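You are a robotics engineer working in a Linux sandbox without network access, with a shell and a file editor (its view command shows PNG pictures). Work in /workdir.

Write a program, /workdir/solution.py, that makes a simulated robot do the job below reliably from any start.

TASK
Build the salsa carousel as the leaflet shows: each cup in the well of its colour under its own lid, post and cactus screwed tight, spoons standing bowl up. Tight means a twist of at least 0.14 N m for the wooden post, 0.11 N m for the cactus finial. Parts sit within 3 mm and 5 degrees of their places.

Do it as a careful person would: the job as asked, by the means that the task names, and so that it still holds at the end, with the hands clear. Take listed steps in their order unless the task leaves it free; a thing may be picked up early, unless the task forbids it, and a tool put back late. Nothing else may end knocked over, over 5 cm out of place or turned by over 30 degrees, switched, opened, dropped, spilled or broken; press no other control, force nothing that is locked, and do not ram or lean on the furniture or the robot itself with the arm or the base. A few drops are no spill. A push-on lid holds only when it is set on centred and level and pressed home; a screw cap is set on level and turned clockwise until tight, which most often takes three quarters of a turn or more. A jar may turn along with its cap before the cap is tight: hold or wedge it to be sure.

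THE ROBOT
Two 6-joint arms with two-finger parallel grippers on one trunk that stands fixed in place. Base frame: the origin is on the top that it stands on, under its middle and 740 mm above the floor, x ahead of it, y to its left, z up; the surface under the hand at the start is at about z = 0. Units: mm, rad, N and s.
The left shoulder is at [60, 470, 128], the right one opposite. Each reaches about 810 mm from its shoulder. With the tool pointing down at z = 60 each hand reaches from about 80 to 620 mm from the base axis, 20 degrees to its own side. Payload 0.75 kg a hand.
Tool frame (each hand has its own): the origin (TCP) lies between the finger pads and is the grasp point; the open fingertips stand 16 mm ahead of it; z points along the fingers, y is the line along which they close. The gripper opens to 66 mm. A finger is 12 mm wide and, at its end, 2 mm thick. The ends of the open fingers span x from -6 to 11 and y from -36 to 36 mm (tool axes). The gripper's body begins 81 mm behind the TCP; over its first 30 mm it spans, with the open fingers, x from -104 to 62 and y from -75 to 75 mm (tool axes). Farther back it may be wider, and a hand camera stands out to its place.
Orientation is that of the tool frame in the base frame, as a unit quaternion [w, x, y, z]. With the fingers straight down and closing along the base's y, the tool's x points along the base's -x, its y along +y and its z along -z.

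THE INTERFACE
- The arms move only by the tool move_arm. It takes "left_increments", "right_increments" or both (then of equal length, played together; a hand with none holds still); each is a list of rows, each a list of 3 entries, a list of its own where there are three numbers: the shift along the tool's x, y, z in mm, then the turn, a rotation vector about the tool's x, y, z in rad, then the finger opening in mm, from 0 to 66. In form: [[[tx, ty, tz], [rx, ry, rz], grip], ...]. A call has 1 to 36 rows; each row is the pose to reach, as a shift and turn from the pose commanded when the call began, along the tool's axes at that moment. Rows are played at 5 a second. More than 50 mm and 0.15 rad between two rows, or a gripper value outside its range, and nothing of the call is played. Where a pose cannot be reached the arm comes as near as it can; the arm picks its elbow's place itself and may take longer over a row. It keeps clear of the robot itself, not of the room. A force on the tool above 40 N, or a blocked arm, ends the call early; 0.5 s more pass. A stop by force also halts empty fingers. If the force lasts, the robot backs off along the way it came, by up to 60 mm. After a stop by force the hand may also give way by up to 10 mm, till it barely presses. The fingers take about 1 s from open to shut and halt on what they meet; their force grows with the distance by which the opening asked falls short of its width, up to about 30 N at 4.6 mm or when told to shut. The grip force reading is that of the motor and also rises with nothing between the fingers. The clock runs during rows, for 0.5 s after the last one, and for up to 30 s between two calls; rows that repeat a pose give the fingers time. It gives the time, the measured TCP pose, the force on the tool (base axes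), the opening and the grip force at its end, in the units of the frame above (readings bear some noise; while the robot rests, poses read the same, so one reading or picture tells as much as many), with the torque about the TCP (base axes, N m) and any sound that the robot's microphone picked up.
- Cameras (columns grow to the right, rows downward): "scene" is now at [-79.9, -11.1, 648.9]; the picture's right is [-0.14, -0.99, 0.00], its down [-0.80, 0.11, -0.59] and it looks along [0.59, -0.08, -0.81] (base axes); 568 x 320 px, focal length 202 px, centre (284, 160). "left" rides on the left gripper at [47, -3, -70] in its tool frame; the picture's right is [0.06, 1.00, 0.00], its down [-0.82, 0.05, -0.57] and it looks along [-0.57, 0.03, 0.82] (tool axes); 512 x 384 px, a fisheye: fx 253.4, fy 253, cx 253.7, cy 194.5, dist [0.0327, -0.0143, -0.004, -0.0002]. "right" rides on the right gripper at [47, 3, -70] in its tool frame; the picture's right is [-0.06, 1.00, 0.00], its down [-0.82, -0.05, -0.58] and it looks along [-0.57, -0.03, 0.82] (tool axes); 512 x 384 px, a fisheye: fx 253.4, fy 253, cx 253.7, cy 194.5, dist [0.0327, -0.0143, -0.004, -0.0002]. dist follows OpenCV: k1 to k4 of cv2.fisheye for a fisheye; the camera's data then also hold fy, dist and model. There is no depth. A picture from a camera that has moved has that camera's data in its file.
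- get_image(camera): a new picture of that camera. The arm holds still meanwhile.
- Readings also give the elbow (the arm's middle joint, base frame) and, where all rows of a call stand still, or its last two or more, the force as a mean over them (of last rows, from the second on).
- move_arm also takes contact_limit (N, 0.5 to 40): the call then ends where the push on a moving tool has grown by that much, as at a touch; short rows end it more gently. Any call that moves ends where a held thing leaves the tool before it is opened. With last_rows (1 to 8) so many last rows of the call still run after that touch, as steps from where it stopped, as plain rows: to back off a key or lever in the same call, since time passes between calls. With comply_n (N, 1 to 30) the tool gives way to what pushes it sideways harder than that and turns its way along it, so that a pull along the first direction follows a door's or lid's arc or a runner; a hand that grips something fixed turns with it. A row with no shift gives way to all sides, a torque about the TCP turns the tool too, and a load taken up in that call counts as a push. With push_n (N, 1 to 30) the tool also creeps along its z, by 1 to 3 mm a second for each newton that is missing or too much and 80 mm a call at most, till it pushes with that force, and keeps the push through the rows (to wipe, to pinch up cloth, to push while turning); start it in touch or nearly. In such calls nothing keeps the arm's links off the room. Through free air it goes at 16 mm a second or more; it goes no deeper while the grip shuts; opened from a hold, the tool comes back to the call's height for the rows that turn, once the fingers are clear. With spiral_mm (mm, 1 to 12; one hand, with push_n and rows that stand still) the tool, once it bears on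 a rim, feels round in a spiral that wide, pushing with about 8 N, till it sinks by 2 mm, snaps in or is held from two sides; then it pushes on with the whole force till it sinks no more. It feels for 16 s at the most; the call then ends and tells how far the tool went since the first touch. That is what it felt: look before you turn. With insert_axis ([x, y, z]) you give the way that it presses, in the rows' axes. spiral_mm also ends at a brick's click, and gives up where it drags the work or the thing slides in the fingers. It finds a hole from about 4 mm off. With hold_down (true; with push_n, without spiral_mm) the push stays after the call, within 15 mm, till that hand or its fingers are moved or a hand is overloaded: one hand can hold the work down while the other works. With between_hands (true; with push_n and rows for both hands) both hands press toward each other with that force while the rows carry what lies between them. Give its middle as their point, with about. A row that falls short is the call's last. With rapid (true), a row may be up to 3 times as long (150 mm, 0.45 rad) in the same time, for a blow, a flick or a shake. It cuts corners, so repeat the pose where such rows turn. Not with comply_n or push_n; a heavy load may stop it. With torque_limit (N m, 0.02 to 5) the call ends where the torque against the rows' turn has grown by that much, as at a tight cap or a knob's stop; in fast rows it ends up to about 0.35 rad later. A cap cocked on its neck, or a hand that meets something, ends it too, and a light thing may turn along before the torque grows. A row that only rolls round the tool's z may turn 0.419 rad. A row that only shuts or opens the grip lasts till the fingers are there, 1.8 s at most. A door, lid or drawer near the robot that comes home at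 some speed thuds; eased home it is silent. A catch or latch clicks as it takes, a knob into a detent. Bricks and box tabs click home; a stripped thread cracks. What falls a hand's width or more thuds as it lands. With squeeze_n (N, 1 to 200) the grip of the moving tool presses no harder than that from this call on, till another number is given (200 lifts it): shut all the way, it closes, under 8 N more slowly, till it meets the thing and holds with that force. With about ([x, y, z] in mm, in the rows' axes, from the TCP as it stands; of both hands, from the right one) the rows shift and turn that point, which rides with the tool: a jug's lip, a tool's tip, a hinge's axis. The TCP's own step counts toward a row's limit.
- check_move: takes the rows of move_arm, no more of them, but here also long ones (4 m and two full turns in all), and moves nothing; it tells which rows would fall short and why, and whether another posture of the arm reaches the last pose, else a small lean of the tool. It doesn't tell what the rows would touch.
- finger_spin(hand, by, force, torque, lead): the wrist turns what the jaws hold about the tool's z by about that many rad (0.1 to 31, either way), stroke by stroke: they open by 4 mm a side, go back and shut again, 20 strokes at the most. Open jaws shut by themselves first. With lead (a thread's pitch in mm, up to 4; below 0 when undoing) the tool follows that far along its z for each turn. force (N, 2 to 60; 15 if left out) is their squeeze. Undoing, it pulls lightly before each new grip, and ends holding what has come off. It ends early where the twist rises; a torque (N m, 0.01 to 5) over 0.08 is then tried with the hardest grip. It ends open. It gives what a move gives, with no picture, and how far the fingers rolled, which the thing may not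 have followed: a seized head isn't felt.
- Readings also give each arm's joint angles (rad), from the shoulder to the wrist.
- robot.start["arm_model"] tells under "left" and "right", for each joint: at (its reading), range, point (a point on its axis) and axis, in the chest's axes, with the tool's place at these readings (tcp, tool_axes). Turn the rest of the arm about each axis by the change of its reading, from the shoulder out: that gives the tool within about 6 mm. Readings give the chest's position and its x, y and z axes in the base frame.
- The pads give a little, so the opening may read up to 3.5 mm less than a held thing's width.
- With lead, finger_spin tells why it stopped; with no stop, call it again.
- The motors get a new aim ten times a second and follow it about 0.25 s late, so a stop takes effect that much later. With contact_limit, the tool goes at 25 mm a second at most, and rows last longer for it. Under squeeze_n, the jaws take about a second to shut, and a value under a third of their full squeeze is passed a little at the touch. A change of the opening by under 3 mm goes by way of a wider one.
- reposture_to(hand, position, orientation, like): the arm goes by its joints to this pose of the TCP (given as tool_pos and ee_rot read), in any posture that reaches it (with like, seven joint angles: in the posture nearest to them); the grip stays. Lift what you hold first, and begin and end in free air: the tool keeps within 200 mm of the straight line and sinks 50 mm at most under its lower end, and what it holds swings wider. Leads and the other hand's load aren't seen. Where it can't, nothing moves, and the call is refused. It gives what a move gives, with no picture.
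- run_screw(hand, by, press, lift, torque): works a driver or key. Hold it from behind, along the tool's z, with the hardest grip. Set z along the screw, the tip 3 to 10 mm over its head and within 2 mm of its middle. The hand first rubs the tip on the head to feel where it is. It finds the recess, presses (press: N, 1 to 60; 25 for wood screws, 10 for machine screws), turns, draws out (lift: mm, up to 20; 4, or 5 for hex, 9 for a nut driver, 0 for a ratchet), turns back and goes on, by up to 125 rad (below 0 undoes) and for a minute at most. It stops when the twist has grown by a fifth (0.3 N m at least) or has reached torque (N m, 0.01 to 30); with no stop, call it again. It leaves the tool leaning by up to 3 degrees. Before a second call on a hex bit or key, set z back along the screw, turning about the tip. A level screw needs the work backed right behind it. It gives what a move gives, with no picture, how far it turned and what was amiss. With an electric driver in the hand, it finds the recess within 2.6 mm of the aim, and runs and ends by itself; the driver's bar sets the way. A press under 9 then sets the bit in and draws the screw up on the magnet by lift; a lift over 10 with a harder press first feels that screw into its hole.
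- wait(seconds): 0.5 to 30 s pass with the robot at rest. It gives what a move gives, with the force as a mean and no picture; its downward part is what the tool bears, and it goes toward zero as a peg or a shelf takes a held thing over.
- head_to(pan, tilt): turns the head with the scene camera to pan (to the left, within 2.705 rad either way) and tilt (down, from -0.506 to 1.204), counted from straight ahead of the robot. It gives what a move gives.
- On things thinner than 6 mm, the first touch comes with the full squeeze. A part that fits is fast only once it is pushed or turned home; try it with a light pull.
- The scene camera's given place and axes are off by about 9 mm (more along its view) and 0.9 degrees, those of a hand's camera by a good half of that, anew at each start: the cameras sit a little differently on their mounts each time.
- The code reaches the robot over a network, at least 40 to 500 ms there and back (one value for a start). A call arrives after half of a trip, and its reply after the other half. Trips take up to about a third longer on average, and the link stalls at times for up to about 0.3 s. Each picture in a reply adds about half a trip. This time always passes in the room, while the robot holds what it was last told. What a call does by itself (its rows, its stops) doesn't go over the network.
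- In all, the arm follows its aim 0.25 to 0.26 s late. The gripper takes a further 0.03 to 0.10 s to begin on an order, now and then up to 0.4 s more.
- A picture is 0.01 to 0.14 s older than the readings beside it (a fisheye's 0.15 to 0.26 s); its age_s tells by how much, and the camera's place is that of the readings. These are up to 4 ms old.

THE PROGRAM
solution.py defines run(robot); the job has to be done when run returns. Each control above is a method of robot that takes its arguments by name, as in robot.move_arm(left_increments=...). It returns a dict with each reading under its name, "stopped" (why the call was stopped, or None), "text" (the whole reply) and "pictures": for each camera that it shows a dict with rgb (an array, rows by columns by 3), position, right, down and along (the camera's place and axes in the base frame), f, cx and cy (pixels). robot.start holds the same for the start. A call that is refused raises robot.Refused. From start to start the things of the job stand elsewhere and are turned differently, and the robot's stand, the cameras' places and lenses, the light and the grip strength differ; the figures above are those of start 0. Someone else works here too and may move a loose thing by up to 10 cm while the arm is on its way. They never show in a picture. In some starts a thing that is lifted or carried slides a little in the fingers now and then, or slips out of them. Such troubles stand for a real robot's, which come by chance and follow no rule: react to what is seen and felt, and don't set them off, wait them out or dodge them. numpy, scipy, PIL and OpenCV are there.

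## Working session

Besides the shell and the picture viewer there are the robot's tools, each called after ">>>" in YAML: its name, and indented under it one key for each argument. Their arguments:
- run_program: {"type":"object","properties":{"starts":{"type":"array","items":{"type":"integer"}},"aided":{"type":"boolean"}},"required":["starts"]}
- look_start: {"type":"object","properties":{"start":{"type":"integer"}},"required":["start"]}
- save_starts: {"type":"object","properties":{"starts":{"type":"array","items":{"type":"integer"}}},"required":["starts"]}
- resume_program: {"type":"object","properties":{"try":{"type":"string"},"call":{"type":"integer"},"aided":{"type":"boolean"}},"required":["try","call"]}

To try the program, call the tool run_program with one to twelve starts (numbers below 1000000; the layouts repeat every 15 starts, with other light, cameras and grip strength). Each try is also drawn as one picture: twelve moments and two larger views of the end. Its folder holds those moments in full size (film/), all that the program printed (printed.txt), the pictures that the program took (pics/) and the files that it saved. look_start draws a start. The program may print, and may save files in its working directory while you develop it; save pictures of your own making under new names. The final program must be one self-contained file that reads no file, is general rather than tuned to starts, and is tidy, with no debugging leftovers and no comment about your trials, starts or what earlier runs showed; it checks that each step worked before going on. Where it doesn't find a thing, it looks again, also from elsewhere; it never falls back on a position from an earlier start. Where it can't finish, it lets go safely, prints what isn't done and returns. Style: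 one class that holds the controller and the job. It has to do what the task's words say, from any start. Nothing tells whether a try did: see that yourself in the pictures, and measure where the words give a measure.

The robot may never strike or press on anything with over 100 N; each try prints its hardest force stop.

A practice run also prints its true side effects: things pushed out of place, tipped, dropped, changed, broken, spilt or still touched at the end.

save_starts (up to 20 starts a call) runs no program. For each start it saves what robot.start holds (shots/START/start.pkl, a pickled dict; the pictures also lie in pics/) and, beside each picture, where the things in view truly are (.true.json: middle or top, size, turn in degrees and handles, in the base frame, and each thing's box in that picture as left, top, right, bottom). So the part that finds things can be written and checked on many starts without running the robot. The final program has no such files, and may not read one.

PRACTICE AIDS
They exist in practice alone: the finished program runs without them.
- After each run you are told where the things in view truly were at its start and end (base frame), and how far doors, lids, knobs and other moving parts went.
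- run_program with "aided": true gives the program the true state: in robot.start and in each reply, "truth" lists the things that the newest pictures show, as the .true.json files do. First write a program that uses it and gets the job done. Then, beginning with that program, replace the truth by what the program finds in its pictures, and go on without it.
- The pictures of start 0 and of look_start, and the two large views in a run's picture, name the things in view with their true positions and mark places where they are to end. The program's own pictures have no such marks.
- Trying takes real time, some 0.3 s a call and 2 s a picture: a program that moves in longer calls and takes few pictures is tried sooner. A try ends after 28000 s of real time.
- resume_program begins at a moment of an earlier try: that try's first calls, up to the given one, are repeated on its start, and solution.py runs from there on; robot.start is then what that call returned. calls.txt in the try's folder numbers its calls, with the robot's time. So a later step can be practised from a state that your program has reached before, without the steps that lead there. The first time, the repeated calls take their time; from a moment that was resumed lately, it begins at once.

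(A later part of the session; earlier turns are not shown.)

```bash
cd /workdir/dev; ls; wc -l p*.py devwrap.py; cat devwrap.py | head -150
```

```text
_e.py
bak
bak2
base0.py
bench.py
bsum.py
build.py
calib.py
det1.py
devwrap.py
dv.py
e2.py
e3.py
e4.py
ed.py
eng.py
fing.py
fing2.py
fing3.py
fit2.py
fit3.py
fit4.py
fit_tt.py
geo.py
kin.py
layouts.pkl
layouts_old.pkl
lib.py
mk_layouts.py
mk_scenes.py
mock.py
mock2.py
models0.py
mot.py
mot2.py
old
old_p3_kin.py
ovs.py
p0_geom.py
p1_shapes.py
p2_vision.py
p3_kin.py
p4_parts.py
p5_est.py
p6_move.py
p7_job.py
replay.py
s1.py
s2.py
s3.py
scenes.pkl
shape.py
sheet.py
t_cactus.py
t_cups.py
t_fing.py
t_fr.py
t_fr2.py
t_one.py
t_play.py
t_replay.py
t_search.py
t_sh.py
t_sp.py
t_survey.py
t_sv.py
t_sv2.py
t_sv3.py
t_sv4.py
t_sv5.py
t_tau.py
t_yaw.py
undist.py
w.sh
    85 p0_geom.py
   116 p1_shapes.py
   326 p2_vision.py
   171 p3_kin.py
   100 p4_parts.py
   333 p5_est.py
   197 p6_move.py
   616 p7_job.py
   110 devwrap.py
  2054 total


# ======== DEV ONLY ========
import pickle, time, os, traceback, json
np.set_printoptions(precision=1, suppress=True, linewidth=200)
TRUE = {'turntable': 'wooden turntable', 'foot': 'carousel foot', 'ring': 'glide ring', 'collar': 'brass collar', 'post': 'wooden post', 'cactus': 'cactus finial'}
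for c in WELL_COLOURS: TRUE[c + ' cup'] = c + ' salsa cup'; TRUE[c + ' lid'] = c + ' cup lid'
DEG = np.array([1, 1, 1, 57.3, 57.3, 57.3])
class Spy:
    def __init__(s, robot, n=0):
        s.robot, s.start, s.Refused, s.n, s.log, s.truth, s.f, s.reply = robot, robot.start, robot.Refused, n, [], {}, open('dev.txt', 'w', 1), None
    def say(s, *a): print(f'[{s.n}]', *a, file=s.f)
    def __getattr__(s, name):
        def call(**k):
            s.n += 1
            try: r = getattr(s.robot, name)(**k)
            except s.Refused as e: s.say('REFUSED', name, e); raise
            s.log.append((s.n, name, k, {a: ({c: {x: y for x, y in p.items() if x != 'rgb'} for c, p in b.items()} if a == 'pictures' else b) for a, b in r.items()}))
            if name != 'get_image': s.reply = r
            t = r.get('truth')
            if t is not None: s.truth = {x['name']: x for x in (t['things'] if isinstance(t, dict) else t)}
            extra = [l for l in r['text'].split('\n') if not l.startswith(('t:', 'left_', 'right_', 'chest', 'head', 'left joints', 'right joints'))]
            if name != 'get_image' and (extra or r['stopped']): s.say('TEXT', name, r['stopped'], extra)
            return r
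        return call
def overlay(b, view, z=1.5):
    im = cv2.resize(np.clip(view.rgb, 0, 255).astype(np.uint8), None, fx=z, fy=z, interpolation=cv2.INTER_CUBIC)
    bl = cv2.resize(view.blind.astype(np.uint8), im.shape[1::-1], interpolation=cv2.INTER_NEAREST) > 0; im[bl, 2] = im[bl, 2] // 2 + 60
    view.pose = b.place(view.camera)
    for t in b.things.values():
        if not t.found or (t.seen is None and view.dist is not None): continue
        w = b.place(t); e = body_edges(view, t.body, w, b.scene(but=[t])); col = {True: (0, 255, 0), False: (255, 0, 0), None: (255, 0, 255)}[t.seen]
        for u in project(view, apply(w, e.points)): cv2.circle(im, (int(((u[0] + .5) * z - .5) * 16), int(((u[1] + .5) * z - .5) * 16)), 10, col, -1, cv2.LINE_AA, 4)
    return im
class Dev(CarouselBuilder):
    def say(s, *a): s.robot.say(*a)
    def accept(s, node, camera, fit, floor):
        m = twist_between(s.place(node), fit.pose); r = super().accept(node, camera, fit, floor)
        s.notes = getattr(s, 'notes', []) + [f'{node.name}:{fit.share:.2f}/{np.linalg.norm(m[:3]):.1f}/{np.linalg.norm(m[3:])*57:.1f}' + (f'!{r:.0f}' if r > 12 else '')]
        return r
    def look(s, arm, *wanted):
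        s.notes = []; r = super().look(arm, *wanted)
        os.makedirs('ov', exist_ok=True); cv2.imwrite(f'ov/{s.robot.n:04d}.jpg', overlay(s, arm.view)[..., ::-1])
        s.robot.log.append((s.robot.n, 'look', arm.name, dict(tool=arm.relative, width=arm.width, camera=s.place(arm.camera), held=arm.held and arm.held.name, things={n: (s.place(t), t.seen) for n, t in s.things.items() if t.found})))
        tr = ''
        for t in wanted:
            x = s.robot.truth.get(TRUE.get(t.name))
            if x: tr += f" {t.name} err {apply(s.place(t), t.body.middle) - x['centre']} tilt {x['tilt']}/{np.degrees(np.arccos(min(1,s.place(t)[2,2]))):.1f}"
        tr += ' yaws ' + str([s.robot.truth.get(TRUE[n], {}).get('yaw') for n in ('foot', 'turntable', 'post', 'cactus')])
        s.say('look', arm.name, [t.name for t in wanted], r, ' '.join(s.notes), 'FAIL:' + ','.join(n for n, t in s.things.items() if t.seen is False), tr)
        return r
    def play(s, arm, path, opening=None, rests=1, free=True, **o):
        q0, s0 = arm.joints, arm.sense; r = super().play(arm, path, opening, rests, free, **o)
        goal = path[-1] if len(path) else q0
        m = twist_between(forward(arm.chain, goal, arm.error)[0], arm.relative) * DEG
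        s.robot.log.append((s.robot.n, 'play', arm.name, dict(q0=q0, s0=s0, goal=goal, q=arm.joints, cmd=arm.command, sense=arm.sense, free=free, held=arm.held and arm.held.name, n=len(path))))
        s.say('  play', arm.name[0], len(path), 'at', arm.relative[:3, 3], 'miss', m, 'w', arm.width, 'F', np.array(r[arm.name + '_force']), 'Tz', r[arm.name + '_wrist_torque'][2], '' if free else 'contact', 'j5', round(np.degrees(arm.joints[5]), 1), round(np.degrees(arm.command[5]), 1))
        return r
    def best_grasp(s, thing, *a):
        t = time.process_time(); p = super().best_grasp(thing, *a)
        s.say('PLAN', thing.name, p and (p.arm.name, round(float(p.cost), 1), round(np.degrees(np.arccos(min(1, -p.grasp[2, 2]))))), 'cpu', round(time.process_time() - t, 1)); return p
    def lower(s, arm, host, seat):
        r = super().lower(arm, host, seat); o = s.offset(arm.held, host, seat); s.say('LOWERED', arm.held.name, o[0], round(np.degrees(o[1]), 1)); return r
    def sits(s, thing, seat):
        r = super().sits(thing, seat); o = s.offset(thing, s.things[thing.host], seat); abs(o[0]).max() < 20 and s.say('SITS', thing.name, r, o[0], round(np.degrees(o[1]), 1)); return r
    def search(s, view, thing, *a, **k):
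        r = super().search(view, thing, *a, **k); s.say('search', view.camera.name, thing.name, r, s.place(thing)[:3, 3], round(s.place(thing)[2, 2], 1))
        return r
    def survey(s):
        super().survey(); os.makedirs('ov', exist_ok=True); cv2.imwrite(f'ov/{s.robot.n:04d}.jpg', overlay(s, s.photograph())[..., ::-1])
    def persist(s, step):
        def logged():
            if s.setbacks >= 5: raise KeyError('dev: enough setbacks')
            try: return step()
            except (RuntimeError, ValueError, cv2.error, s.robot.Refused) as e: s.say('SETBACK', repr(e), ' < '.join(f.name for f in traceback.extract_tb(e.__traceback__)[::-1][:6])); raise
        r = super().persist(logged); s.checkpoint('left ' + str(len(s.undone())))
        if STOP(s): raise KeyError('dev: stop')
        return r
    def prepare(s):
        if RESUME is None: super().prepare()
    def inspect(s): s.say('INSPECT'); return super().inspect()
    def make_room(s, t): s.say('MAKE ROOM', t.name); return super().make_room(t)
    def lose(s, t): s.say('LOSE', t.name); return super().lose(t)
    def recover(s):
        try: return super().recover()
        except (RuntimeError, s.robot.Refused) as e: s.say('SETBACK in recover', e, ' < '.join(f.name for f in traceback.extract_tb(e.__traceback__)[::-1][:5])); raise
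    def stroke(s, a, d, t): r = super().stroke(a, d, t); s.say('STROKE', round(d), r); return r
    def settle(s, t, seat): o = s.offset(t, s.things[t.host], seat); s.say('SETTLE', t.name, o[0], round(np.degrees(o[1]), 1)); return super().settle(t, seat)
    def crank(s, d): s.say('CRANK', round(d)); return super().crank(d)
    def set_aside(s, t, g=None): s.say('ASIDE', t.name); return super().set_aside(t, g)
    def checkpoint(s, label):
        d = {k: v for k, v in s.__dict__.items() if k != 'robot'}
        for a in s.arms: a.view = None
        pickle.dump(d, open(f'ck_{s.robot.n:04d}.pkl', 'wb')); s.say('CHECKPOINT', label, 't', s.robot.reply and s.robot.reply['t'], 'cpu', round(time.process_time()), 'wall', round(time.time() - T0))
T0 = time.time(); STOP = lambda b: False
def dev_start(robot, resume=None):
    if resume is None: return Dev(Spy(robot))
    b = Dev.__new__(Dev); b.__dict__.update(pickle.load(open(resume, 'rb'))); b.robot = Spy(robot, int(resume[-8:-4]))
    fresh = {d['name']: d for d in inventory()}; b.__dict__.setdefault('unchecked', False)
    for n, t in b.things.items():
        if t.seat is not None: t.seat = min(fresh[n]['seats'], key=lambda x: abs(x - t.seat).sum())
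        t.__dict__.update(fresh[n]); t.__dict__.setdefault('astray', False); t.__dict__.setdefault('turned', False)
    return b
def run(robot):
    global RESUME
    if robot.start['t'] < 1: RESUME = None
    b = dev_start(robot, RESUME)
    try: b.build()
    except Exception: b.say(traceback.format_exc()); print(traceback.format_exc()[-200:])
    finally: pickle.dump(b.robot.log, open('log.pkl', 'wb'))
```

```bash
cd /workdir/dev; cat p7_job.py | head -420
```

```text
    # ----- Knowing where things are

    def middle(self, thing):
        return apply(self.place(thing), thing.body.middle)

    def doubt(self, thing):
        thing.marker.confirmed, thing.astray = False, True

    def lose(self, thing):
        if not thing.marker.confirmed:
            thing.refuted.append(self.place(thing))
        self.doubt(thing)
        thing.found, thing.seat, thing.tight = False, None, False

    def spot(self, arm, thing):
        """Looks for a thing at its known place. Tells whether it shows, or None if it is hidden.

        What fails to show twice in a row is lost, and is looked for wherever else the hand's camera sees.
        If what carries it does not show either, it is that which has been moved.
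        """
        if self.look(arm, thing.marker) or thing.marker.seen is None:
            return thing.marker.seen
        root = self.lineage(thing)[-1]
        lost = root if thing in (root, root.marker) or self.observe(arm.view, root.marker, [5]) is False else thing
        if self.captive(lost):
            return None
        if lost.marker.confirmed or not lost.astray:
            self.doubt(lost)
            return False
        self.lose(lost)
        if self.search(arm.view, lost) and not self.observe(arm.view, lost.marker):
            self.lose(lost)
        return lost.found

    def visit(self, thing):
        """Has a close look at a thing, and more if it is hidden or turns out to be elsewhere."""
        sightings = []
        for attempt in range(4):
            point = self.middle(thing)
            arm = self.hover(point, 150, attempt > 0 or thing in self.spoons)
            if arm is None:
                break
            sightings.append(self.spot(arm, thing))
            if sightings[-1] and np.linalg.norm(self.middle(thing) - point) < 20 + 30 * (not thing.astray):
                return True
            if not all(link.found for link in self.lineage(thing)):
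                return False
        if thing.seat is None or False in sightings:
            self.lose(thing)
        return False

    def search_views(self, last):
        """Pictures of the table: by hand where a thing was last, by the head, and by hand all over."""
        grid = sorted((np.array([x, y, 0]) for x in (120, 300, 480) for y in range(-500, 501, 200)),
                      key=lambda point: np.linalg.norm(point - last))
        for number, point in enumerate([last * [1, 1, 0], *grid]):
            arm = self.hover(point, 210)
            if arm:
                yield self.photograph(arm)
            for pan, tilt in HEAD_ANGLES if number == 0 else ():
                self.park()
                self.read(self.robot.head_to(pan=pan, tilt=tilt))
                yield self.photograph()

    def tour(self):
        """Has a close look at every thing that is not known for sure, which also teaches how the arms err."""
        for thing in self.things.values():
            if thing.found and not thing.marker.confirmed and thing.name != "leaflet" and (thing.astray or not thing.parent):
                self.visit(thing)
        for thing in self.things.values():
            if not thing.found and not any(self.search(view, thing, 0.35) and self.visit(thing)
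                                           for view in self.search_views(self.middle(thing))):
                thing.refuted.clear()
                raise RuntimeError(f"the {thing.name} cannot be found")

    def inspect(self):
        """Makes sure that the loose things on the turntable still sit in their places."""
        loose = [thing for thing in self.things.values() if thing.seat is not None and thing.host not in ON_AXIS]
        left = [thing for thing in loose if not any(other.parent is thing for other in loose)]
        while left:
            thing = left.pop()
            if self.visit(thing) and not self.sits(thing, thing.seat):
                thing.seat = None
            left = [other for other in left if not (other.seen and self.sits(other, other.seat))]
        self.unchecked = False

    # ----- Choosing grasps

    def best_grasp(self, thing, families, sequel, lift=30):
        """The arm and grasp that take a thing most easily, counting the cost of the sequel. None if none does.

        Round a thing that leans, grasps are turned a little toward the plumb one, in which the pads close level.
        """
        where, best, options = self.place(thing), SimpleNamespace(cost=np.inf), []
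        solids = self.surroundings(self.lineage(thing) + self.touching(thing, where))
        plumb, play = np.degrees(heading(where[2])), 8 * (np.hypot(*where[2, :2]) > 0.2)
        for family in families:
            for tilt, azimuth in product(family.tilts, family.azimuths):
                grasp = grasp_pose(family, azimuth + np.clip(wrap(plumb - azimuth, 180), -play, play), tilt)
                slant = lean_of(where @ grasp @ pose(rotation=DOWN))
                cost = max(slant, min(abs(tilt), 90)) / 15 + 10 * abs((where @ grasp)[2, 1])
                options += [(cost + self.dice.uniform(0, 1.5 * self.setbacks), arm, family, grasp)
                            for arm in self.arms if slant < 100]
        for cost, arm, family, grasp in sorted(options, key=lambda option: option[0]):
            if cost + 0.5 >= best.cost:
                break
            cost += self.posture_cost(arm, approach(where @ grasp, family.way, lift), family.opening, *solids)
            if cost < best.cost:
                cost += sequel(arm, family, grasp)
            if cost < best.cost:
                best = SimpleNamespace(cost=cost, arm=arm, family=family, grasp=grasp, thing=thing)
        return best if best.cost < np.inf else None

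    def seating(self, thing, host, seat, slack=0):
        """A function that tells, for a grasp, the cost and the best spin of the thing in this seat."""
        goals = {degrees: self.place(host) @ spin(degrees, apply(seat, thing.body.middle * UP)) @ seat
                 for degrees in (thing.spins if host else ROUND)}
        solids = self.surroundings(self.lineage(host) + self.touching(thing, goals[0]), [thing])
        entry, known = thing.entry if host else 0, {}

        def judge(arm, family, grasp):
            costs = []
            for degrees, goal in goals.items():
                tool = goal @ grasp
                key = arm.name, family.width, *(tool.round(2) + 0).flat
                if key not in known:
                    known[key] = self.posture_cost(arm, approach(tool, family.way, entry + 22), family.width + 10,
                                                   *solids, slack)
                costs.append((known[key], degrees))
            return min(costs)

        return judge

    def plan_transfer(self, thing, host, seat, families=()):
        judge = self.seating(thing, host, seat)
        return self.best_grasp(thing, families or thing.grips, lambda *grasp: judge(*grasp)[0])

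    def plan_sweep(self, thing, families, motions):
        """Plans a grasp with which the thing, and all on it, can be taken through these motions."""
        solids = self.surroundings([], self.riders(thing) + self.lineage(thing))

        def sequel(arm, family, grasp):
            tools = [motion @ self.place(thing) @ grasp for motion in (np.eye(4), *motions)]
            return self.posture_cost(arm, tools[:-1] + approach(tools[-1], family.way), family.opening, *solids)

        return self.best_grasp(thing, families, sequel, 0)

    # ----- Taking hold and letting go

    def reach_for(self, plan):
        """Brings the open fingers round a thing, looking on the way."""
        arm, thing, way = plan.arm, plan.thing, plan.family.way
        self.park(but=arm)
        planned = self.place(thing) @ plan.grasp
        self.travel(arm, self.joints_for(arm, planned @ pose(way[0])), plan.family.opening)
        sightings = []
        for number in range(5):
            trusting = self.setbacks > 1 and sightings[:2] == [True, True]
            sightings.append((self.look(arm, thing.marker) or None) if trusting else self.spot(arm, thing))
            target = self.place(thing) @ plan.grasp
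            hidden = sightings == [None, None] and not self.captive(thing)
            if False in sightings or hidden or strides(planned, target, np.repeat([15, 0.3], 3)) > 1:
                raise RuntimeError(f"the {thing.name} does not show where it was")
            arm.family = plan.family
            if number == 0:
                self.slide(arm, target @ pose(way[1]))
            elif strides(arm.relative, target, np.repeat([1.2 + 0.3 * number, 0.035], 3)) < 1:
                return
            else:
                self.home_in(arm, target, 1.1, 1.1)
        if strides(arm.relative, target, np.repeat([3, 0.06], 3)) > 1:
            raise RuntimeError(f"the fingers do not get round the {thing.name}")

    def close_on(self, plan):
        self.play(plan.arm, [], 0, rests=2)
        if not -7 < plan.arm.width - plan.family.width < 2.5:
            self.loosen(self.lineage(plan.thing)[-1] if self.captive(plan.thing) else plan.thing, 5 * ON_TABLE)
            plan.thing.turned &= plan.arm.width > 5
            raise RuntimeError(f"the fingers did not close on the {plan.thing.name}")

    def pick(self, plan):
        arm, thing = plan.arm, plan.thing
        self.reach_for(plan)
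        self.close_on(plan)
        thing.origin, thing.goal, thing.seat = (thing.parent, thing.relative), None, None
        thing.astray, thing.turned, thing.refuted = False, False, []
        self.attach(thing, arm)
        arm.held, arm.grasp = thing, plan.grasp
        self.loosen(thing, [1, 1, 0.5, 0.02, 0.03, 0.02], arm.relative @ pose(PAD))
        self.slide(arm, pose(30 * UP) @ arm.relative, step=6)
        self.loosen(arm, [0.3, 0.3, 1, 0.003, 0.003, 0.001])
        if self.check_hold(arm) is False and self.setbacks < 2:
            raise RuntimeError(f"the {thing.name} is not in the hand as it should be")

    def check_hold(self, arm, *others):
        """Measures how the thing lies in the hand. It may have slid or swung between the pads."""
        self.loosen(arm.held, [0.8, 0.2, 0.8, 0.008, 0.03, 0.008], arm.relative @ pose(PAD))
        self.look(arm, arm.held, *others)
        if not self.holds(arm):
            raise RuntimeError(f"the {arm.held.name} has slipped out of the fingers")
        return arm.held.seen

    def holds(self, arm):
        return arm.width > arm.family.width - 8

    def withdraw(self, arm):
        """Opens the fingers and takes them out the way they came, as far as the arm reaches."""
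        family, arm.family = arm.family, None
        self.play(arm, [], max(family.width + 10, min(arm.opening, family.opening)), rests=3)
        way = [arm.relative @ pose(step) for step in family.way[::-1]]
        self.slide(arm, *takewhile(lambda tool: solve_joints(arm.chain, tool, arm.error) is not None, way))

    def let_go(self, arm, host):
        thing = arm.held
        self.relax(arm)
        self.attach(thing, host)
        self.loosen(thing, [1, 1, 2.5, 0.02, 0.02, 0.02])
        arm.held = None
        self.withdraw(arm)

    # ----- Setting things in their places

    def over(self, arm, host, seat, height):
        """The tool pose that holds its thing this high above a seat."""
        return pose(height * UP) @ self.place(host) @ seat @ inverse(arm.held.relative)

    def offset(self, thing, host, seat):
        """Where a thing is against a seat, and the angle by which it leans."""
        where, goal = self.place(thing), self.place(host) @ seat
        return (where - goal)[:3, 3], np.arccos(min(where[:3, 2] @ goal[:3, 2], 1))

    def lower(self, arm, host, seat):
        """Lowers the held thing toward a seat till it bears on something. Gives the height left."""
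        height = self.offset(arm.held, host, seat)[0][2]
        while True:
            height = max(height - 10, -2)
            self.slide(arm, self.over(arm, host, seat, height), step=3, free=False)
            left = self.offset(arm.held, host, seat)[0][2]
            if left - height > 4.5 or height == -2:
                return left

    def insert(self, arm, host, seat):
        """Lines the held thing up over a seat and lowers it in; if it catches, lines it up anew or a little aside.

        On a stud, in and not in differ by little, so the heights at which it came to rest are also compared.
        """
        thing, entry = arm.held, arm.held.entry if host else 0
        cost, degrees = self.seating(thing, host, seat, 2)(arm, arm.family, inverse(thing.relative))
        if cost == np.inf:
            raise RuntimeError(f"the {thing.name} has swung too far in the hand")
        seat = spin(degrees, apply(seat, thing.body.middle * UP)) @ seat
        thing.goal, marker = (host, seat), [] if host is None else [self.lineage(host)[-1].marker]
        self.travel(arm, self.joints_for(arm, self.over(arm, host, seat, entry + 22)))
        heights = []
        for aside in (0, 0, 1.8, 0, -1.8, 0):
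            self.check_hold(arm, *marker)
            if marker and marker[0].seen is False and thing.name != "turntable":
                self.doubt(self.lineage(host)[-1])
                raise RuntimeError(f"the {marker[0].name} is not where it was")
            aim = pose(aside * np.cross(arm.relative[:3, 1], UP) @ self.place(host)[:3, :3]) @ seat
            self.slide(arm, self.over(arm, host, aim, entry + 12), step=4)
            self.check_hold(arm)
            self.home_in(arm, self.over(arm, host, aim, entry + 3), 0.8, 2)
            heights.append(self.lower(arm, host, aim))
            limit = np.clip(max(heights) - 1.5, entry - (3.5 if len(heights) < 6 else 1.3), entry - 0.5)
            if heights[-1] < (limit if thing.twist and host else 2.5):
                return
            self.slide(arm, self.over(arm, host, seat, entry + 22), step=6)
        raise RuntimeError(f"the {thing.name} does not go into its place")

    def captive(self, thing):
        """Whether a thing is down on the spindle or turned onto its thread, so that it must not be pulled at."""
        if thing.host not in ON_AXIS:
            return False
        shift, lean = self.offset(thing, self.things[thing.host], thing.seats[0])
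        return np.hypot(*shift[:2]) < 8 and (abs(shift[2]) < 3.5 or (thing.turned and abs(shift[2]) < 15 and lean < 0.11))

    def sits(self, thing, seat):
        shift, lean = self.offset(thing, self.things[thing.host], seat)
        highest, steepest = (thing.entry + 1, 0.05) if thing.twist else (2.5, 0.075)
        widest = 5 if thing in self.spoons else 2.7  # This far down, a spoon can only be inside its socket.
        return self.captive(thing) or (np.hypot(*shift[:2]) < widest and -3 < shift[2] < highest and lean < steepest)

    def confirm(self, arm, thing, seat):
        self.loosen(self.things["foot"], 0.7 * ON_TABLE)
        self.loosen(self.things["turntable"], [0, 0, 0, 0, 0, 0.015])
        if not (self.spot(arm, thing) or self.captive(thing) or self.visit(thing)) or not self.sits(thing, seat):
            raise RuntimeError(f"the {thing.name} does not sit in its place")
        self.settle(thing, seat)

    def settle(self, thing, seat):
        """Takes into the estimate that a seat holds its thing centred and upright."""
        self.attach(thing, self.things[thing.host])
        thing.seat, thing.astray = seat, False
        upright = pose(seat[:3, 3], align(thing.relative[:3, 2], UP) @ thing.relative[:3, :3])
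        play, lean = (0.2 if thing.twist else 0.4, 0.003) if thing.host in ON_AXIS else (1.5, 0.01)
        rise = np.inf if thing.twist else 0.3
        self.tie(thing, self.things[thing.host], upright, np.diag(np.array([play, play, rise, lean, lean, np.inf]) ** -2))
        if thing.name == "turntable":
            thing.parent.marker = thing

    def put_back(self, arm):
        """Sets the held thing down where it was taken from."""
        host, relative = arm.held.origin
        seat = pose(relative[:3, 3], (relative @ arm.grasp @ arm.held.relative)[:3, :3])
        self.travel(arm, self.joints_for(arm, self.over(arm, host, seat, 36)))
        self.home_in(arm, self.over(arm, host, seat, 27), 0.8, 2)
        self.lower(arm, host, seat)
        self.let_go(arm, host)

    def free_spots(self, thing, for_both):
        """Roomy spots on the table: within easy reach of both arms, or else a short way from the thing."""
        foot = self.place(self.things["foot"])
        solids = make_solids([*self.scene([thing]), *self.stands(), (self.things["turntable"].body, foot)])
        spots = np.array(list(product(range(140, 441, 20), range(-440, 441, 20), [8])), float)
        stretch = np.array([np.linalg.norm(spots - arm.chain.points[0], axis=1) for arm in self.arms])
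        way = np.linalg.norm(spots - self.middle(thing), axis=1)
        strain = abs(stretch - 380).max(0) / 24 if for_both else abs(way - 220) / 40
        room = distances(solids, spots)
        merit = np.where(room > 38, np.minimum(room, thing.body.bound + 30) - strain, -np.inf)
        while merit.max() > -np.inf:
            spot = spots[merit.argmax()]
            merit[np.linalg.norm(spots - spot, axis=1) < 60] = -np.inf
            yield spot * [1, 1, 0]

    def grips_for_table(self, thing):
        return thing.righting_grips if thing.righting_grips and lean_of(self.place(thing)) > 60 else thing.grips

    def set_aside(self, thing, goal=None):
        """Puts a thing on a free spot, as upright as can be; if upright, then so that it can be taken on to a goal."""
        kept, where, families = (thing.parent, thing.relative), self.place(thing), self.grips_for_table(thing)
        if self.best_grasp(thing, families, lambda *_: 0) is None:
            return False
        now, twirl = lean_of(where), np.arctan2(*where[2, :2]) * (np.hypot(*where[2, :2]) > 0.2)
        leans = [lean for lean in thing.leans if lean < max(now, thing.leans[0]) + 10]
        leans += [now] * int(now > leans[-1] + 10)
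        for lean, spot in product(leans, islice(self.free_spots(thing, bool(goal)), 8)):
            seat = pose(spot) @ grounded(thing.body, turn([np.radians(lean), 0, 0]) @ turn_z(twirl))
            plan = self.plan_transfer(thing, None, seat, families) if now - lean < 125 else None
            if plan and goal and lean == 0:
                thing.parent, thing.relative = None, seat
                plan = self.plan_transfer(thing, *goal) and plan
                thing.parent, thing.relative = kept
            if plan:
                self.pick(plan)
                self.insert(plan.arm, None, seat)
                self.let_go(plan.arm, None)
                if 0 < lean < 60:
                    self.put(thing, None, pose(spot), [15, 15, 0.1, 0.001, 0.001, 0.01])
                self.spot(plan.arm, thing)
                return True
        return False

    def make_room(self, thing):
        """Sets aside a loose neighbour that hinders the hand in taking a thing. Tells whether there was one."""
        def cost():
            plan = self.best_grasp(thing, self.grips_for_table(thing), lambda *_: 0)
            return plan.cost if plan else np.inf

        gaps = {name: np.linalg.norm(self.middle(other) - self.middle(thing)) for name, other in self.things.items()
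                if other.grips and other.parent is None and other is not thing}
        for other in [self.things[name] for name in sorted(gaps, key=gaps.get) if gaps[name] < 170]:
            before, other.found = cost(), False
            after, other.found = cost(), True
            if after <= before - 2.5 and self.set_aside(other):
                return True
        return False

    # ----- Moving the carousel

    def clear_site(self, where):
        """Sets aside whatever lies where the turntable will stand over the foot."""
        for thing in self.things.values():
            if thing.grips and thing.parent is None and thing.name != "turntable":
                gap = np.linalg.norm((apply(self.place(thing), thing.body.points) - where[:3, 3])[:, :2], axis=1).min()
                if gap < 109 and not self.set_aside(thing):
                    raise RuntimeError(f"the {thing.name} cannot be taken out of the way")

    def choose_site(self):
        """Slides the foot if it stands too far off for an upright hand, or leaves no room for the turntable."""
        foot = self.things["foot"]
        fixed = make_solids([*self.scene([thing for thing in self.things.values() if thing.grips or thing is foot]),
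                             *self.stands()])
        rim = apply(self.place(foot), self.things["turntable"].body.points)

        def flaw(shift):
            reach = min(np.linalg.norm((self.place(foot)[:3, 3] + shift - arm.chain.points[0])[:2]) for arm in self.arms)
            return max(reach - SCREW_REACH, 1 - distances(fixed, rim + shift).min())

        if flaw(0) < 0:
            return
        shift = min(np.array(list(product(range(-120, 121, 8), range(-120, 121, 8), [0])), float),
                    key=lambda each: max(flaw(each), -10) + np.linalg.norm(each) / 20)
        self.clear_site(pose(shift) @ self.place(foot))
        plan = self.plan_sweep(foot, DRAG_GRIPS, [pose(shift)])
        if plan is None:
            raise RuntimeError("no grasp slides the foot nearer")
        self.reach_for(plan)
        self.close_on(plan)
        self.attach(foot, plan.arm)
        try:
            self.slide(plan.arm, pose(shift) @ plan.arm.relative, step=3, free=False)
            self.relax(plan.arm)
        finally:
            self.put(foot, None, pose(self.place(foot)[:3, 3] * [1, 1, 0]), [3, 3, 0.1, 0.001, 0.001, 0.01])
        self.withdraw(plan.arm)
        self.spot(plan.arm, foot)

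    def bearing(self, thing, seat):
        """By how many degrees the turntable must turn for a seat to face the arm nearest to a thing."""
        if thing.host in ON_AXIS:
            return 0.0
        centre = self.place(self.things["turntable"])[:3, 3]
        shoulder = min((arm.chain.points[0] for arm in self.arms), key=lambda point: np.linalg.norm(point - self.middle(thing)))
        outward = (self.place(self.things[thing.host]) @ seat)[:3, 3] - centre
        return np.degrees(wrap(heading(shoulder - centre) - heading(outward)))

    def crank(self, degrees):
        """Turns the turntable by up to this much, with a socket between the loosely shut fingers."""
```

```bash
cd /workdir/dev; sed -n 420,620p p7_job.py; cat p4_parts.py
```

```text
        """Turns the turntable by up to this much, with a socket between the loosely shut fingers."""
        table = self.things["turntable"]
        centre = self.place(table)[:3, 3]
        for stroke in np.sign(degrees) * np.unique(np.minimum(abs(degrees), (25, 45, 70, 100)))[::-1]:
            plan = self.plan_sweep(table, CRANK_GRIPS, [spin(part * stroke, centre) for part in (0.25, 0.5, 0.75, 1)])
            if plan and (plan.cost < 9 or abs(stroke) <= 25):
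                break
        else:
            raise RuntimeError("no grasp turns the turntable")
        self.reach_for(plan)
        self.play(plan.arm, [], plan.family.width + 2.5, rests=2)
        centre, before = self.place(table)[:3, 3], plan.arm.relative
        try:
            self.orbit(plan.arm, centre, stroke, 4, rests=3)
        finally:
            turned = heading(apply(plan.arm.relative, PAD) - centre) - heading(apply(before, PAD) - centre)
            table.relative = table.relative @ spin(np.degrees(turned))
            self.loosen(table, [0.3, 0.3, 0, 0.002, 0.002, 0.03])
        self.withdraw(plan.arm)
        self.spot(plan.arm, table)

    # ----- The job

    def seat_for(self, thing):
        taken = [other.seat for other in self.things.values() if other.host == thing.host and other is not thing]
        return min((seat for seat in thing.seats if not any(seat is other for other in taken)),
                   key=lambda seat: (not self.sits(thing, seat), abs(self.bearing(thing, seat))))

    def fit(self, thing):
        """Takes a thing to its place, first turning the turntable, changing the grasp or making room if need be."""
        host, seat = self.things[thing.host], self.seat_for(thing)
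        for attempt in range(9):
            if self.sits(thing, seat) and self.visit(thing) and self.sits(thing, seat):
                return self.settle(thing, seat)
            self.tour()
            lean = lean_of(self.place(thing))
            plan = self.plan_transfer(thing, host, seat) if lean < 120 else None
            cost = plan.cost if plan else np.inf
            awkward = cost > 5.5 + abs(thing.grips[0].tilts[0]) / 15
            aboard = any(other.seat is not None for other in self.touching(thing, self.place(thing)))
            if awkward and lean < 120 and not aboard and abs(self.bearing(thing, seat)) > 20:
                self.crank(self.bearing(thing, seat))
            elif awkward and self.make_room(thing):
                continue
            elif (plan is None or (cost > 11 and lean > 60 and attempt < 4)) and self.set_aside(thing, (host, seat)):
                continue
            elif plan is None:
                break
            else:
                self.pick(plan)
                self.insert(plan.arm, host, seat)
                self.let_go(plan.arm, host)
                return self.confirm(plan.arm, thing, seat)
        self.doubt(thing)
        raise RuntimeError(f"no grasp takes the {thing.name} to its place")

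    def roll(self, arm, degrees, step, **options):
        """Rolls the wrist alone, clockwise as seen from above."""
        change = np.radians(degrees) * np.eye(6)[5] * np.sign(arm.chain.axes[5, 2])
        return self.play(arm, [arm.expected + part * change for part in eased(abs(degrees) / step + 0.01)], **options)

    def stroke(self, arm, degrees, twist):
        """Turns what is gripped clockwise by up to this much. Tells whether it resisted with more than the twist."""
        torque = f"{arm.name}_wrist_torque"
        for _ in range(2):
            reply = self.roll(arm, degrees / 2, 6, free=False, torque_limit=twist)
            if reply["stopped"] or reply[torque][2] > twist + 0.03:
                readings = [0.0, 0.0]
                while len(readings) < 18 and (len(readings) < 7 or np.mean(readings[-3:]) > twist):
                    readings.append(self.roll(arm, 1, 1, free=False)[torque][2])
                    if np.mean(readings[-3:]) > twist + 1.5 * WRIST_FRICTION:
                        return True
                return np.mean(readings[-8:]) > twist + WRIST_FRICTION
        return False

    def square_up(self, plan, start):
        """Rolls the open fingers back for a stroke and centres them on the thing. Gives the degrees of roll left."""
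        arm, thing = plan.arm, plan.thing
        back = np.degrees((arm.joints[5] - start) * np.sign(arm.chain.axes[5, 2]))
        askew = np.degrees(heading((inverse(self.place(thing)) @ arm.relative)[:3, 0]))
        ahead = (askew + back + 8) % 180 - 8 if len(thing.yaws) > 1 else 0
        self.roll(arm, ahead - back, 20)
        local = (inverse(self.place(thing)) @ arm.relative)[:3, :3]
        self.home_in(arm, self.place(thing) @ pose(plan.grasp[:3, 3], align(local[:, 2], -UP) @ local), 1.5, 2.2)
        self.play(arm, [], slack=True)
        return 180 - ahead

    def tighten(self, thing):
        """Screws a thing down, half a turn a stroke, till it resists with more than its twist."""
        centre, host = self.place(thing)[:3, 3], self.things[thing.host]
        plan = self.plan_sweep(thing, thing.screw_grips, [spin(-degrees, centre) for degrees in range(30, 181, 30)])
        if plan is None:
            raise RuntimeError(f"no grasp turns the {thing.name}")
        self.reach_for(plan)
        arm, start = plan.arm, plan.arm.joints[5]
        for _ in range(18):
            if not self.sits(thing, thing.seat):
                thing.seat = None
                raise RuntimeError(f"the {thing.name} sits askew on its thread")
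            self.settle(thing, thing.seat)
            degrees = self.square_up(plan, start)
            self.close_on(plan)
            before, centre, thing.turned = arm.joints[5], arm.relative[:3, 3], True
            resists = self.stroke(arm, degrees, thing.twist)
            jammed = resists and self.offset(thing, host, thing.seat)[0][2] > 4.5
            if jammed:
                self.roll(arm, -np.degrees(abs(arm.joints[5] - start)), 6)
            self.relax(arm)
            thing.relative = thing.relative @ spin(np.degrees((before - arm.joints[5]) * np.sign(arm.chain.axes[5, 2])))
            self.loosen(thing, [0.1, 0.1, 0.7, 0.003, 0.003, 0.06 + 0.1 * resists])
            dragged = max(np.linalg.norm((arm.relative[:3, 3] - centre)[:2]), 1.5)
            self.loosen(self.things["foot"], dragged * np.array([1, 1, 0, 0, 0, 0.01]))
            self.play(arm, [], plan.family.opening, rests=4)
            self.look(arm, thing, self.things["turntable"])
            if resists and not jammed:
                thing.tight = True
                self.settle(thing, thing.seat)
                return self.withdraw(arm)
        raise RuntimeError(f"the {thing.name} does not get tight")

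    def note_fall(self, arm):
        """A thing that fell right over its old or its new place is looked for there first."""
        thing, arm.held, self.unchecked = arm.held, None, True
        self.attach(thing, None)
        self.lose(thing)
        for host, seat in filter(None, (thing.origin, thing.goal)):
            if np.hypot(*self.offset(thing, host, seat)[0][:2]) < 10:
                self.put(thing, host, seat, [4, 4, 2, 0.08, 0.08, 0.2])

    def recover(self):
        """Puts back whatever is held and takes the hands out of the way."""
        for arm in self.arms:
            if arm.held:
                self.play(arm, [], rests=6)
                if self.holds(arm):
                    self.put_back(arm)
                else:
                    self.note_fall(arm)
            if arm.family:
                self.withdraw(arm)

    def persist(self, step):
        """Carries out a step, setting things right and trying again after each setback. Tells whether it worked."""
        for self.setbacks in range(9):
            try:
                self.recover()
                step()
                return True
            except (RuntimeError, ValueError, cv2.error, self.robot.Refused) as trouble:
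                print(f"Setback: {trouble}.")
        return False

    def undone(self):
        return [thing for stage in STAGES for thing in self.things.values()
                if thing.name.endswith(stage) and (thing.seat is None or (thing.twist and not thing.tight))]

    def advance(self):
        """Does one of the things that are left to do, in the leaflet's order."""
        self.tour()
        if self.unchecked:
            self.inspect()
            self.tour()
        if not self.undone():
            return
        stage = self.undone()[0].name.split()[-1]
        choices = sorted((each for each in self.undone() if each.name.endswith(stage)),
                         key=lambda each: (not each.astray, abs(self.bearing(each, self.seat_for(each)))))
        thing = choices[self.setbacks // 3 % len(choices)]
        if stage in ("ring", "turntable"):
            self.choose_site()
        if stage == "turntable":
            self.clear_site(self.place(self.things["foot"]))
        if thing.seat is None:
            self.fit(thing)
        if thing.twist:
            self.tighten(thing)
        self.unchecked = not self.undone()

    def prepare(self):
        for arm in self.arms:
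            self.calibrate_camera(arm)
            self.travel(arm, self.parking(arm), MAX_OPENING)
        self.survey()

    def build(self):
        going = self.persist(self.prepare)
        for _ in range(2 * len(self.things)):
            going = going and (self.undone() or self.unchecked) and self.persist(self.advance)
        if not self.persist(self.park):
            for arm in self.arms:
                self.play(arm, [], MAX_OPENING, rests=6)
        left = ", ".join(thing.name for thing in self.undone())
        print(f"Not done: {left}." if left else "The carousel is built.")


def run(robot):
    CarouselBuilder(robot).build()

# ---------------------------------------------------------------------------------------------
# The things on the table, and how they are held. Angles here are in degrees.

ROUND = range(0, 360, 15)
TILTS = (0, 12, -12, 24, -24, 36, -36, 48, -48, 60, -60, 75, -75, 90, -90)
ALL_TILTS = range(-180, 180, 12)
FROM_BEHIND = ((0, 0, -60), (0, 0, -24))
ON_TABLE = np.array([1, 1, 0, 0, 0, 0.0])
HEAD_ANGLES = [(0, 1.0), (0.6, 1.0), (-0.6, 1.0), (0, 0.8), (0, 1.2)]
POOR_MATCHES = {"leaflet": 0.4, "rack": 0.6}  # Their templates are rough, so these scores are good enough.
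TRAVEL_ROOM = 24.0
SCREW_REACH = 525.0  # How far from its shoulder an upright hand can still turn the cactus.
WRIST_FRICTION = 0.06  # At most this much of the twist that is read, in N m, is not on the thread.
ON_AXIS = ("foot", "post")  # What sits on these sits on the spindle or a thread.
STAGES = ("ring", "turntable", "collar", "cup", "lid", "post", "cactus", "spoon")


def grip(height, width, tilts, azimuths=ROUND, way=FROM_BEHIND, pad=PAD, axis=np.eye(4), opening=None):
    """A family of grasps with the pads at this height on an axis. The way in is given in the tool's axes."""
    return SimpleNamespace(centre=axis @ pose(height * UP), width=width, tilts=tilts, azimuths=azimuths, way=way,
                           pad=np.array(pad), opening=opening or min(width + 20, MAX_OPENING))


def screw_grips(height, width):
    """Upright grasps, entered from the side, in which the wrist's roll alone turns the thing."""
    return [grip(height, width, (0,), ROUND, ((50 * side, 0, -20), (22 * side, 0, -10)), (0, 0, PAD[2]), opening=62)
            for side in (1, -1)]


def grasp_pose(family, azimuth, tilt):
    return family.centre @ pose(rotation=spin(azimuth)[:3, :3] @ turn([0, -np.radians(tilt), 0]) @ DOWN) @ pose(-family.pad)


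def spin(degrees, centre=(0, 0, 0)):
    """A turn about an upright axis."""
    return pose(centre, turn_z(np.radians(degrees))) @ pose(-np.array(centre))


def approach(tool, way, lift=0.0):
    """A tool pose, the poses by which the fingers come and go, and the pose that much higher."""
    return [tool, *[tool @ pose(step) for step in way], *([pose(lift * UP) @ tool] if lift else [])]


CRANK_GRIPS = [grip(17, 21, TILTS[:11], (60, 75, 90, 105, 120, 240, 255, 270, 285, 300), axis=socket, opening=34)
               for socket in SOCKETS]
DRAG_GRIPS = [grip(32, 12, TILTS[:7], way=((0, 0, -80), (0, 0, -45)))]


def describe(name, body, colour, yaws=(0,), pitches=(), grips=(), host=None, seats=(), entry=0.0, spins=ROUND,
             leans=(0,), righting_grips=(), twist=0.0, screw_grips=(), looks=()):
    """Yaws: upright turns that look different. Pitches: ways to lie. Seats: its places on its host, which it
    enters from that far above, turned by any of the spins. Leans: how it may be let go on the table, best first.
    Twist: what makes it tight, in N m. Looks: the bodies that it may show, if not just its own."""
    looks = looks or [body]
    return dict(locals())


def inventory():
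    """The things in the order in which they are looked for."""
    half_turn = range(0, 180, 15)
    yield describe("turntable", turntable_body(), "wood", ROUND, (), [grip(21, 36, TILTS[:5])], "foot", [pose(22 * UP)], 55)
    yield describe("foot", FOOT, "iron")
    yield describe("rack", RACK, "pine", half_turn)
    yield describe("peg block", PEG_BLOCK, "pine", half_turn)
    yield describe("leaflet", leaflet_body(), "print", range(-20, 21, 5))
    for colour, well in zip(WELL_COLOURS, WELLS):
        yield describe(f"{colour} lid", lid_body(colour), colour, (0,), (139,), [grip(20, 14, TILTS)], f"{colour} cup",
                       [pose(40 * UP)], 5, leans=(0, 30, 55), righting_grips=[grip(6, 55.4, ALL_TILTS)])
        yield describe(f"{colour} cup", cup_body(colour), colour, (0,), (90, 180), [grip(35, 55.4, TILTS)], "turntable",
                       [pose(well)], 5, leans=(0, 15, 90), righting_grips=[grip(32, 55.4, ALL_TILTS)])
    yield describe("cactus", cactus_body(0), "green", half_turn, (90,),
                   [grip(42, 15.8, TILTS, (0, 180)), grip(42, 48, TILTS[:7], (90, 270)),
                    grip(42, 47, TILTS[5:], (75, 90, 105, 255, 270, 285), pad=PAD - 2.5 * UP)],
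                   "post", [pose(74.5 * UP)], 9, leans=(0, 90), twist=0.11, screw_grips=screw_grips(18, 15.8),
                   looks=[cactus_body(1), cactus_body(-1)])
    yield describe("post", POSTS[0], "wood", (0,), (90,), [grip(58, 23, TILTS[:7]), *[grip(z, 23, TILTS[7:]) for z in (50, 34)]],
                   "foot", [pose(65 * UP)], 12, leans=(0, 90), twist=0.14, screw_grips=screw_grips(36, 23), looks=POSTS[1:])
    for name, looks, colour, width, height in (("ring", RINGS, "white", 54, 14), ("collar", COLLARS, "brass", 28, 56)):
        yield describe(name, looks[0], colour, (0,), (), [grip(4.7, width, TILTS[:1]), grip(6.5, width, TILTS[1:9])],
                       "foot", [pose(height * UP)], 77 - height, looks=looks)
    for ordinal in ("first", "second", "third", "fourth"):
        yield describe(f"{ordinal} spoon", SPOON, "teal", half_turn[::3], (90,), [grip(52, 10.8, (36, *TILTS[7:]))],
                       "turntable", SOCKETS, 24, (0, 180), leans=(90,))


def grounded(body, rotation):
    """The pose in which a body, turned like this, touches the table with its middle over the origin."""
    return pose(-np.r_[rotation[:2] @ body.middle, (body.points @ rotation[2]).min()], rotation)


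def stances(thing, fallen):
    """Poses in which a thing can rest on the table."""
    angles = [(yaw, 0) for yaw in thing.marker.yaws]
    angles += [(yaw, pitch) for pitch in thing.pitches * fallen for yaw in (ROUND if pitch < 180 else [0])]
    return [grounded(thing.body, turn_z(np.radians(yaw)) @ turn([np.radians(pitch), 0, 0])) for yaw, pitch in angles]


def lean_of(matrix):
    return np.degrees(np.arccos(np.clip(matrix[2, 2], -1, 1)))
```

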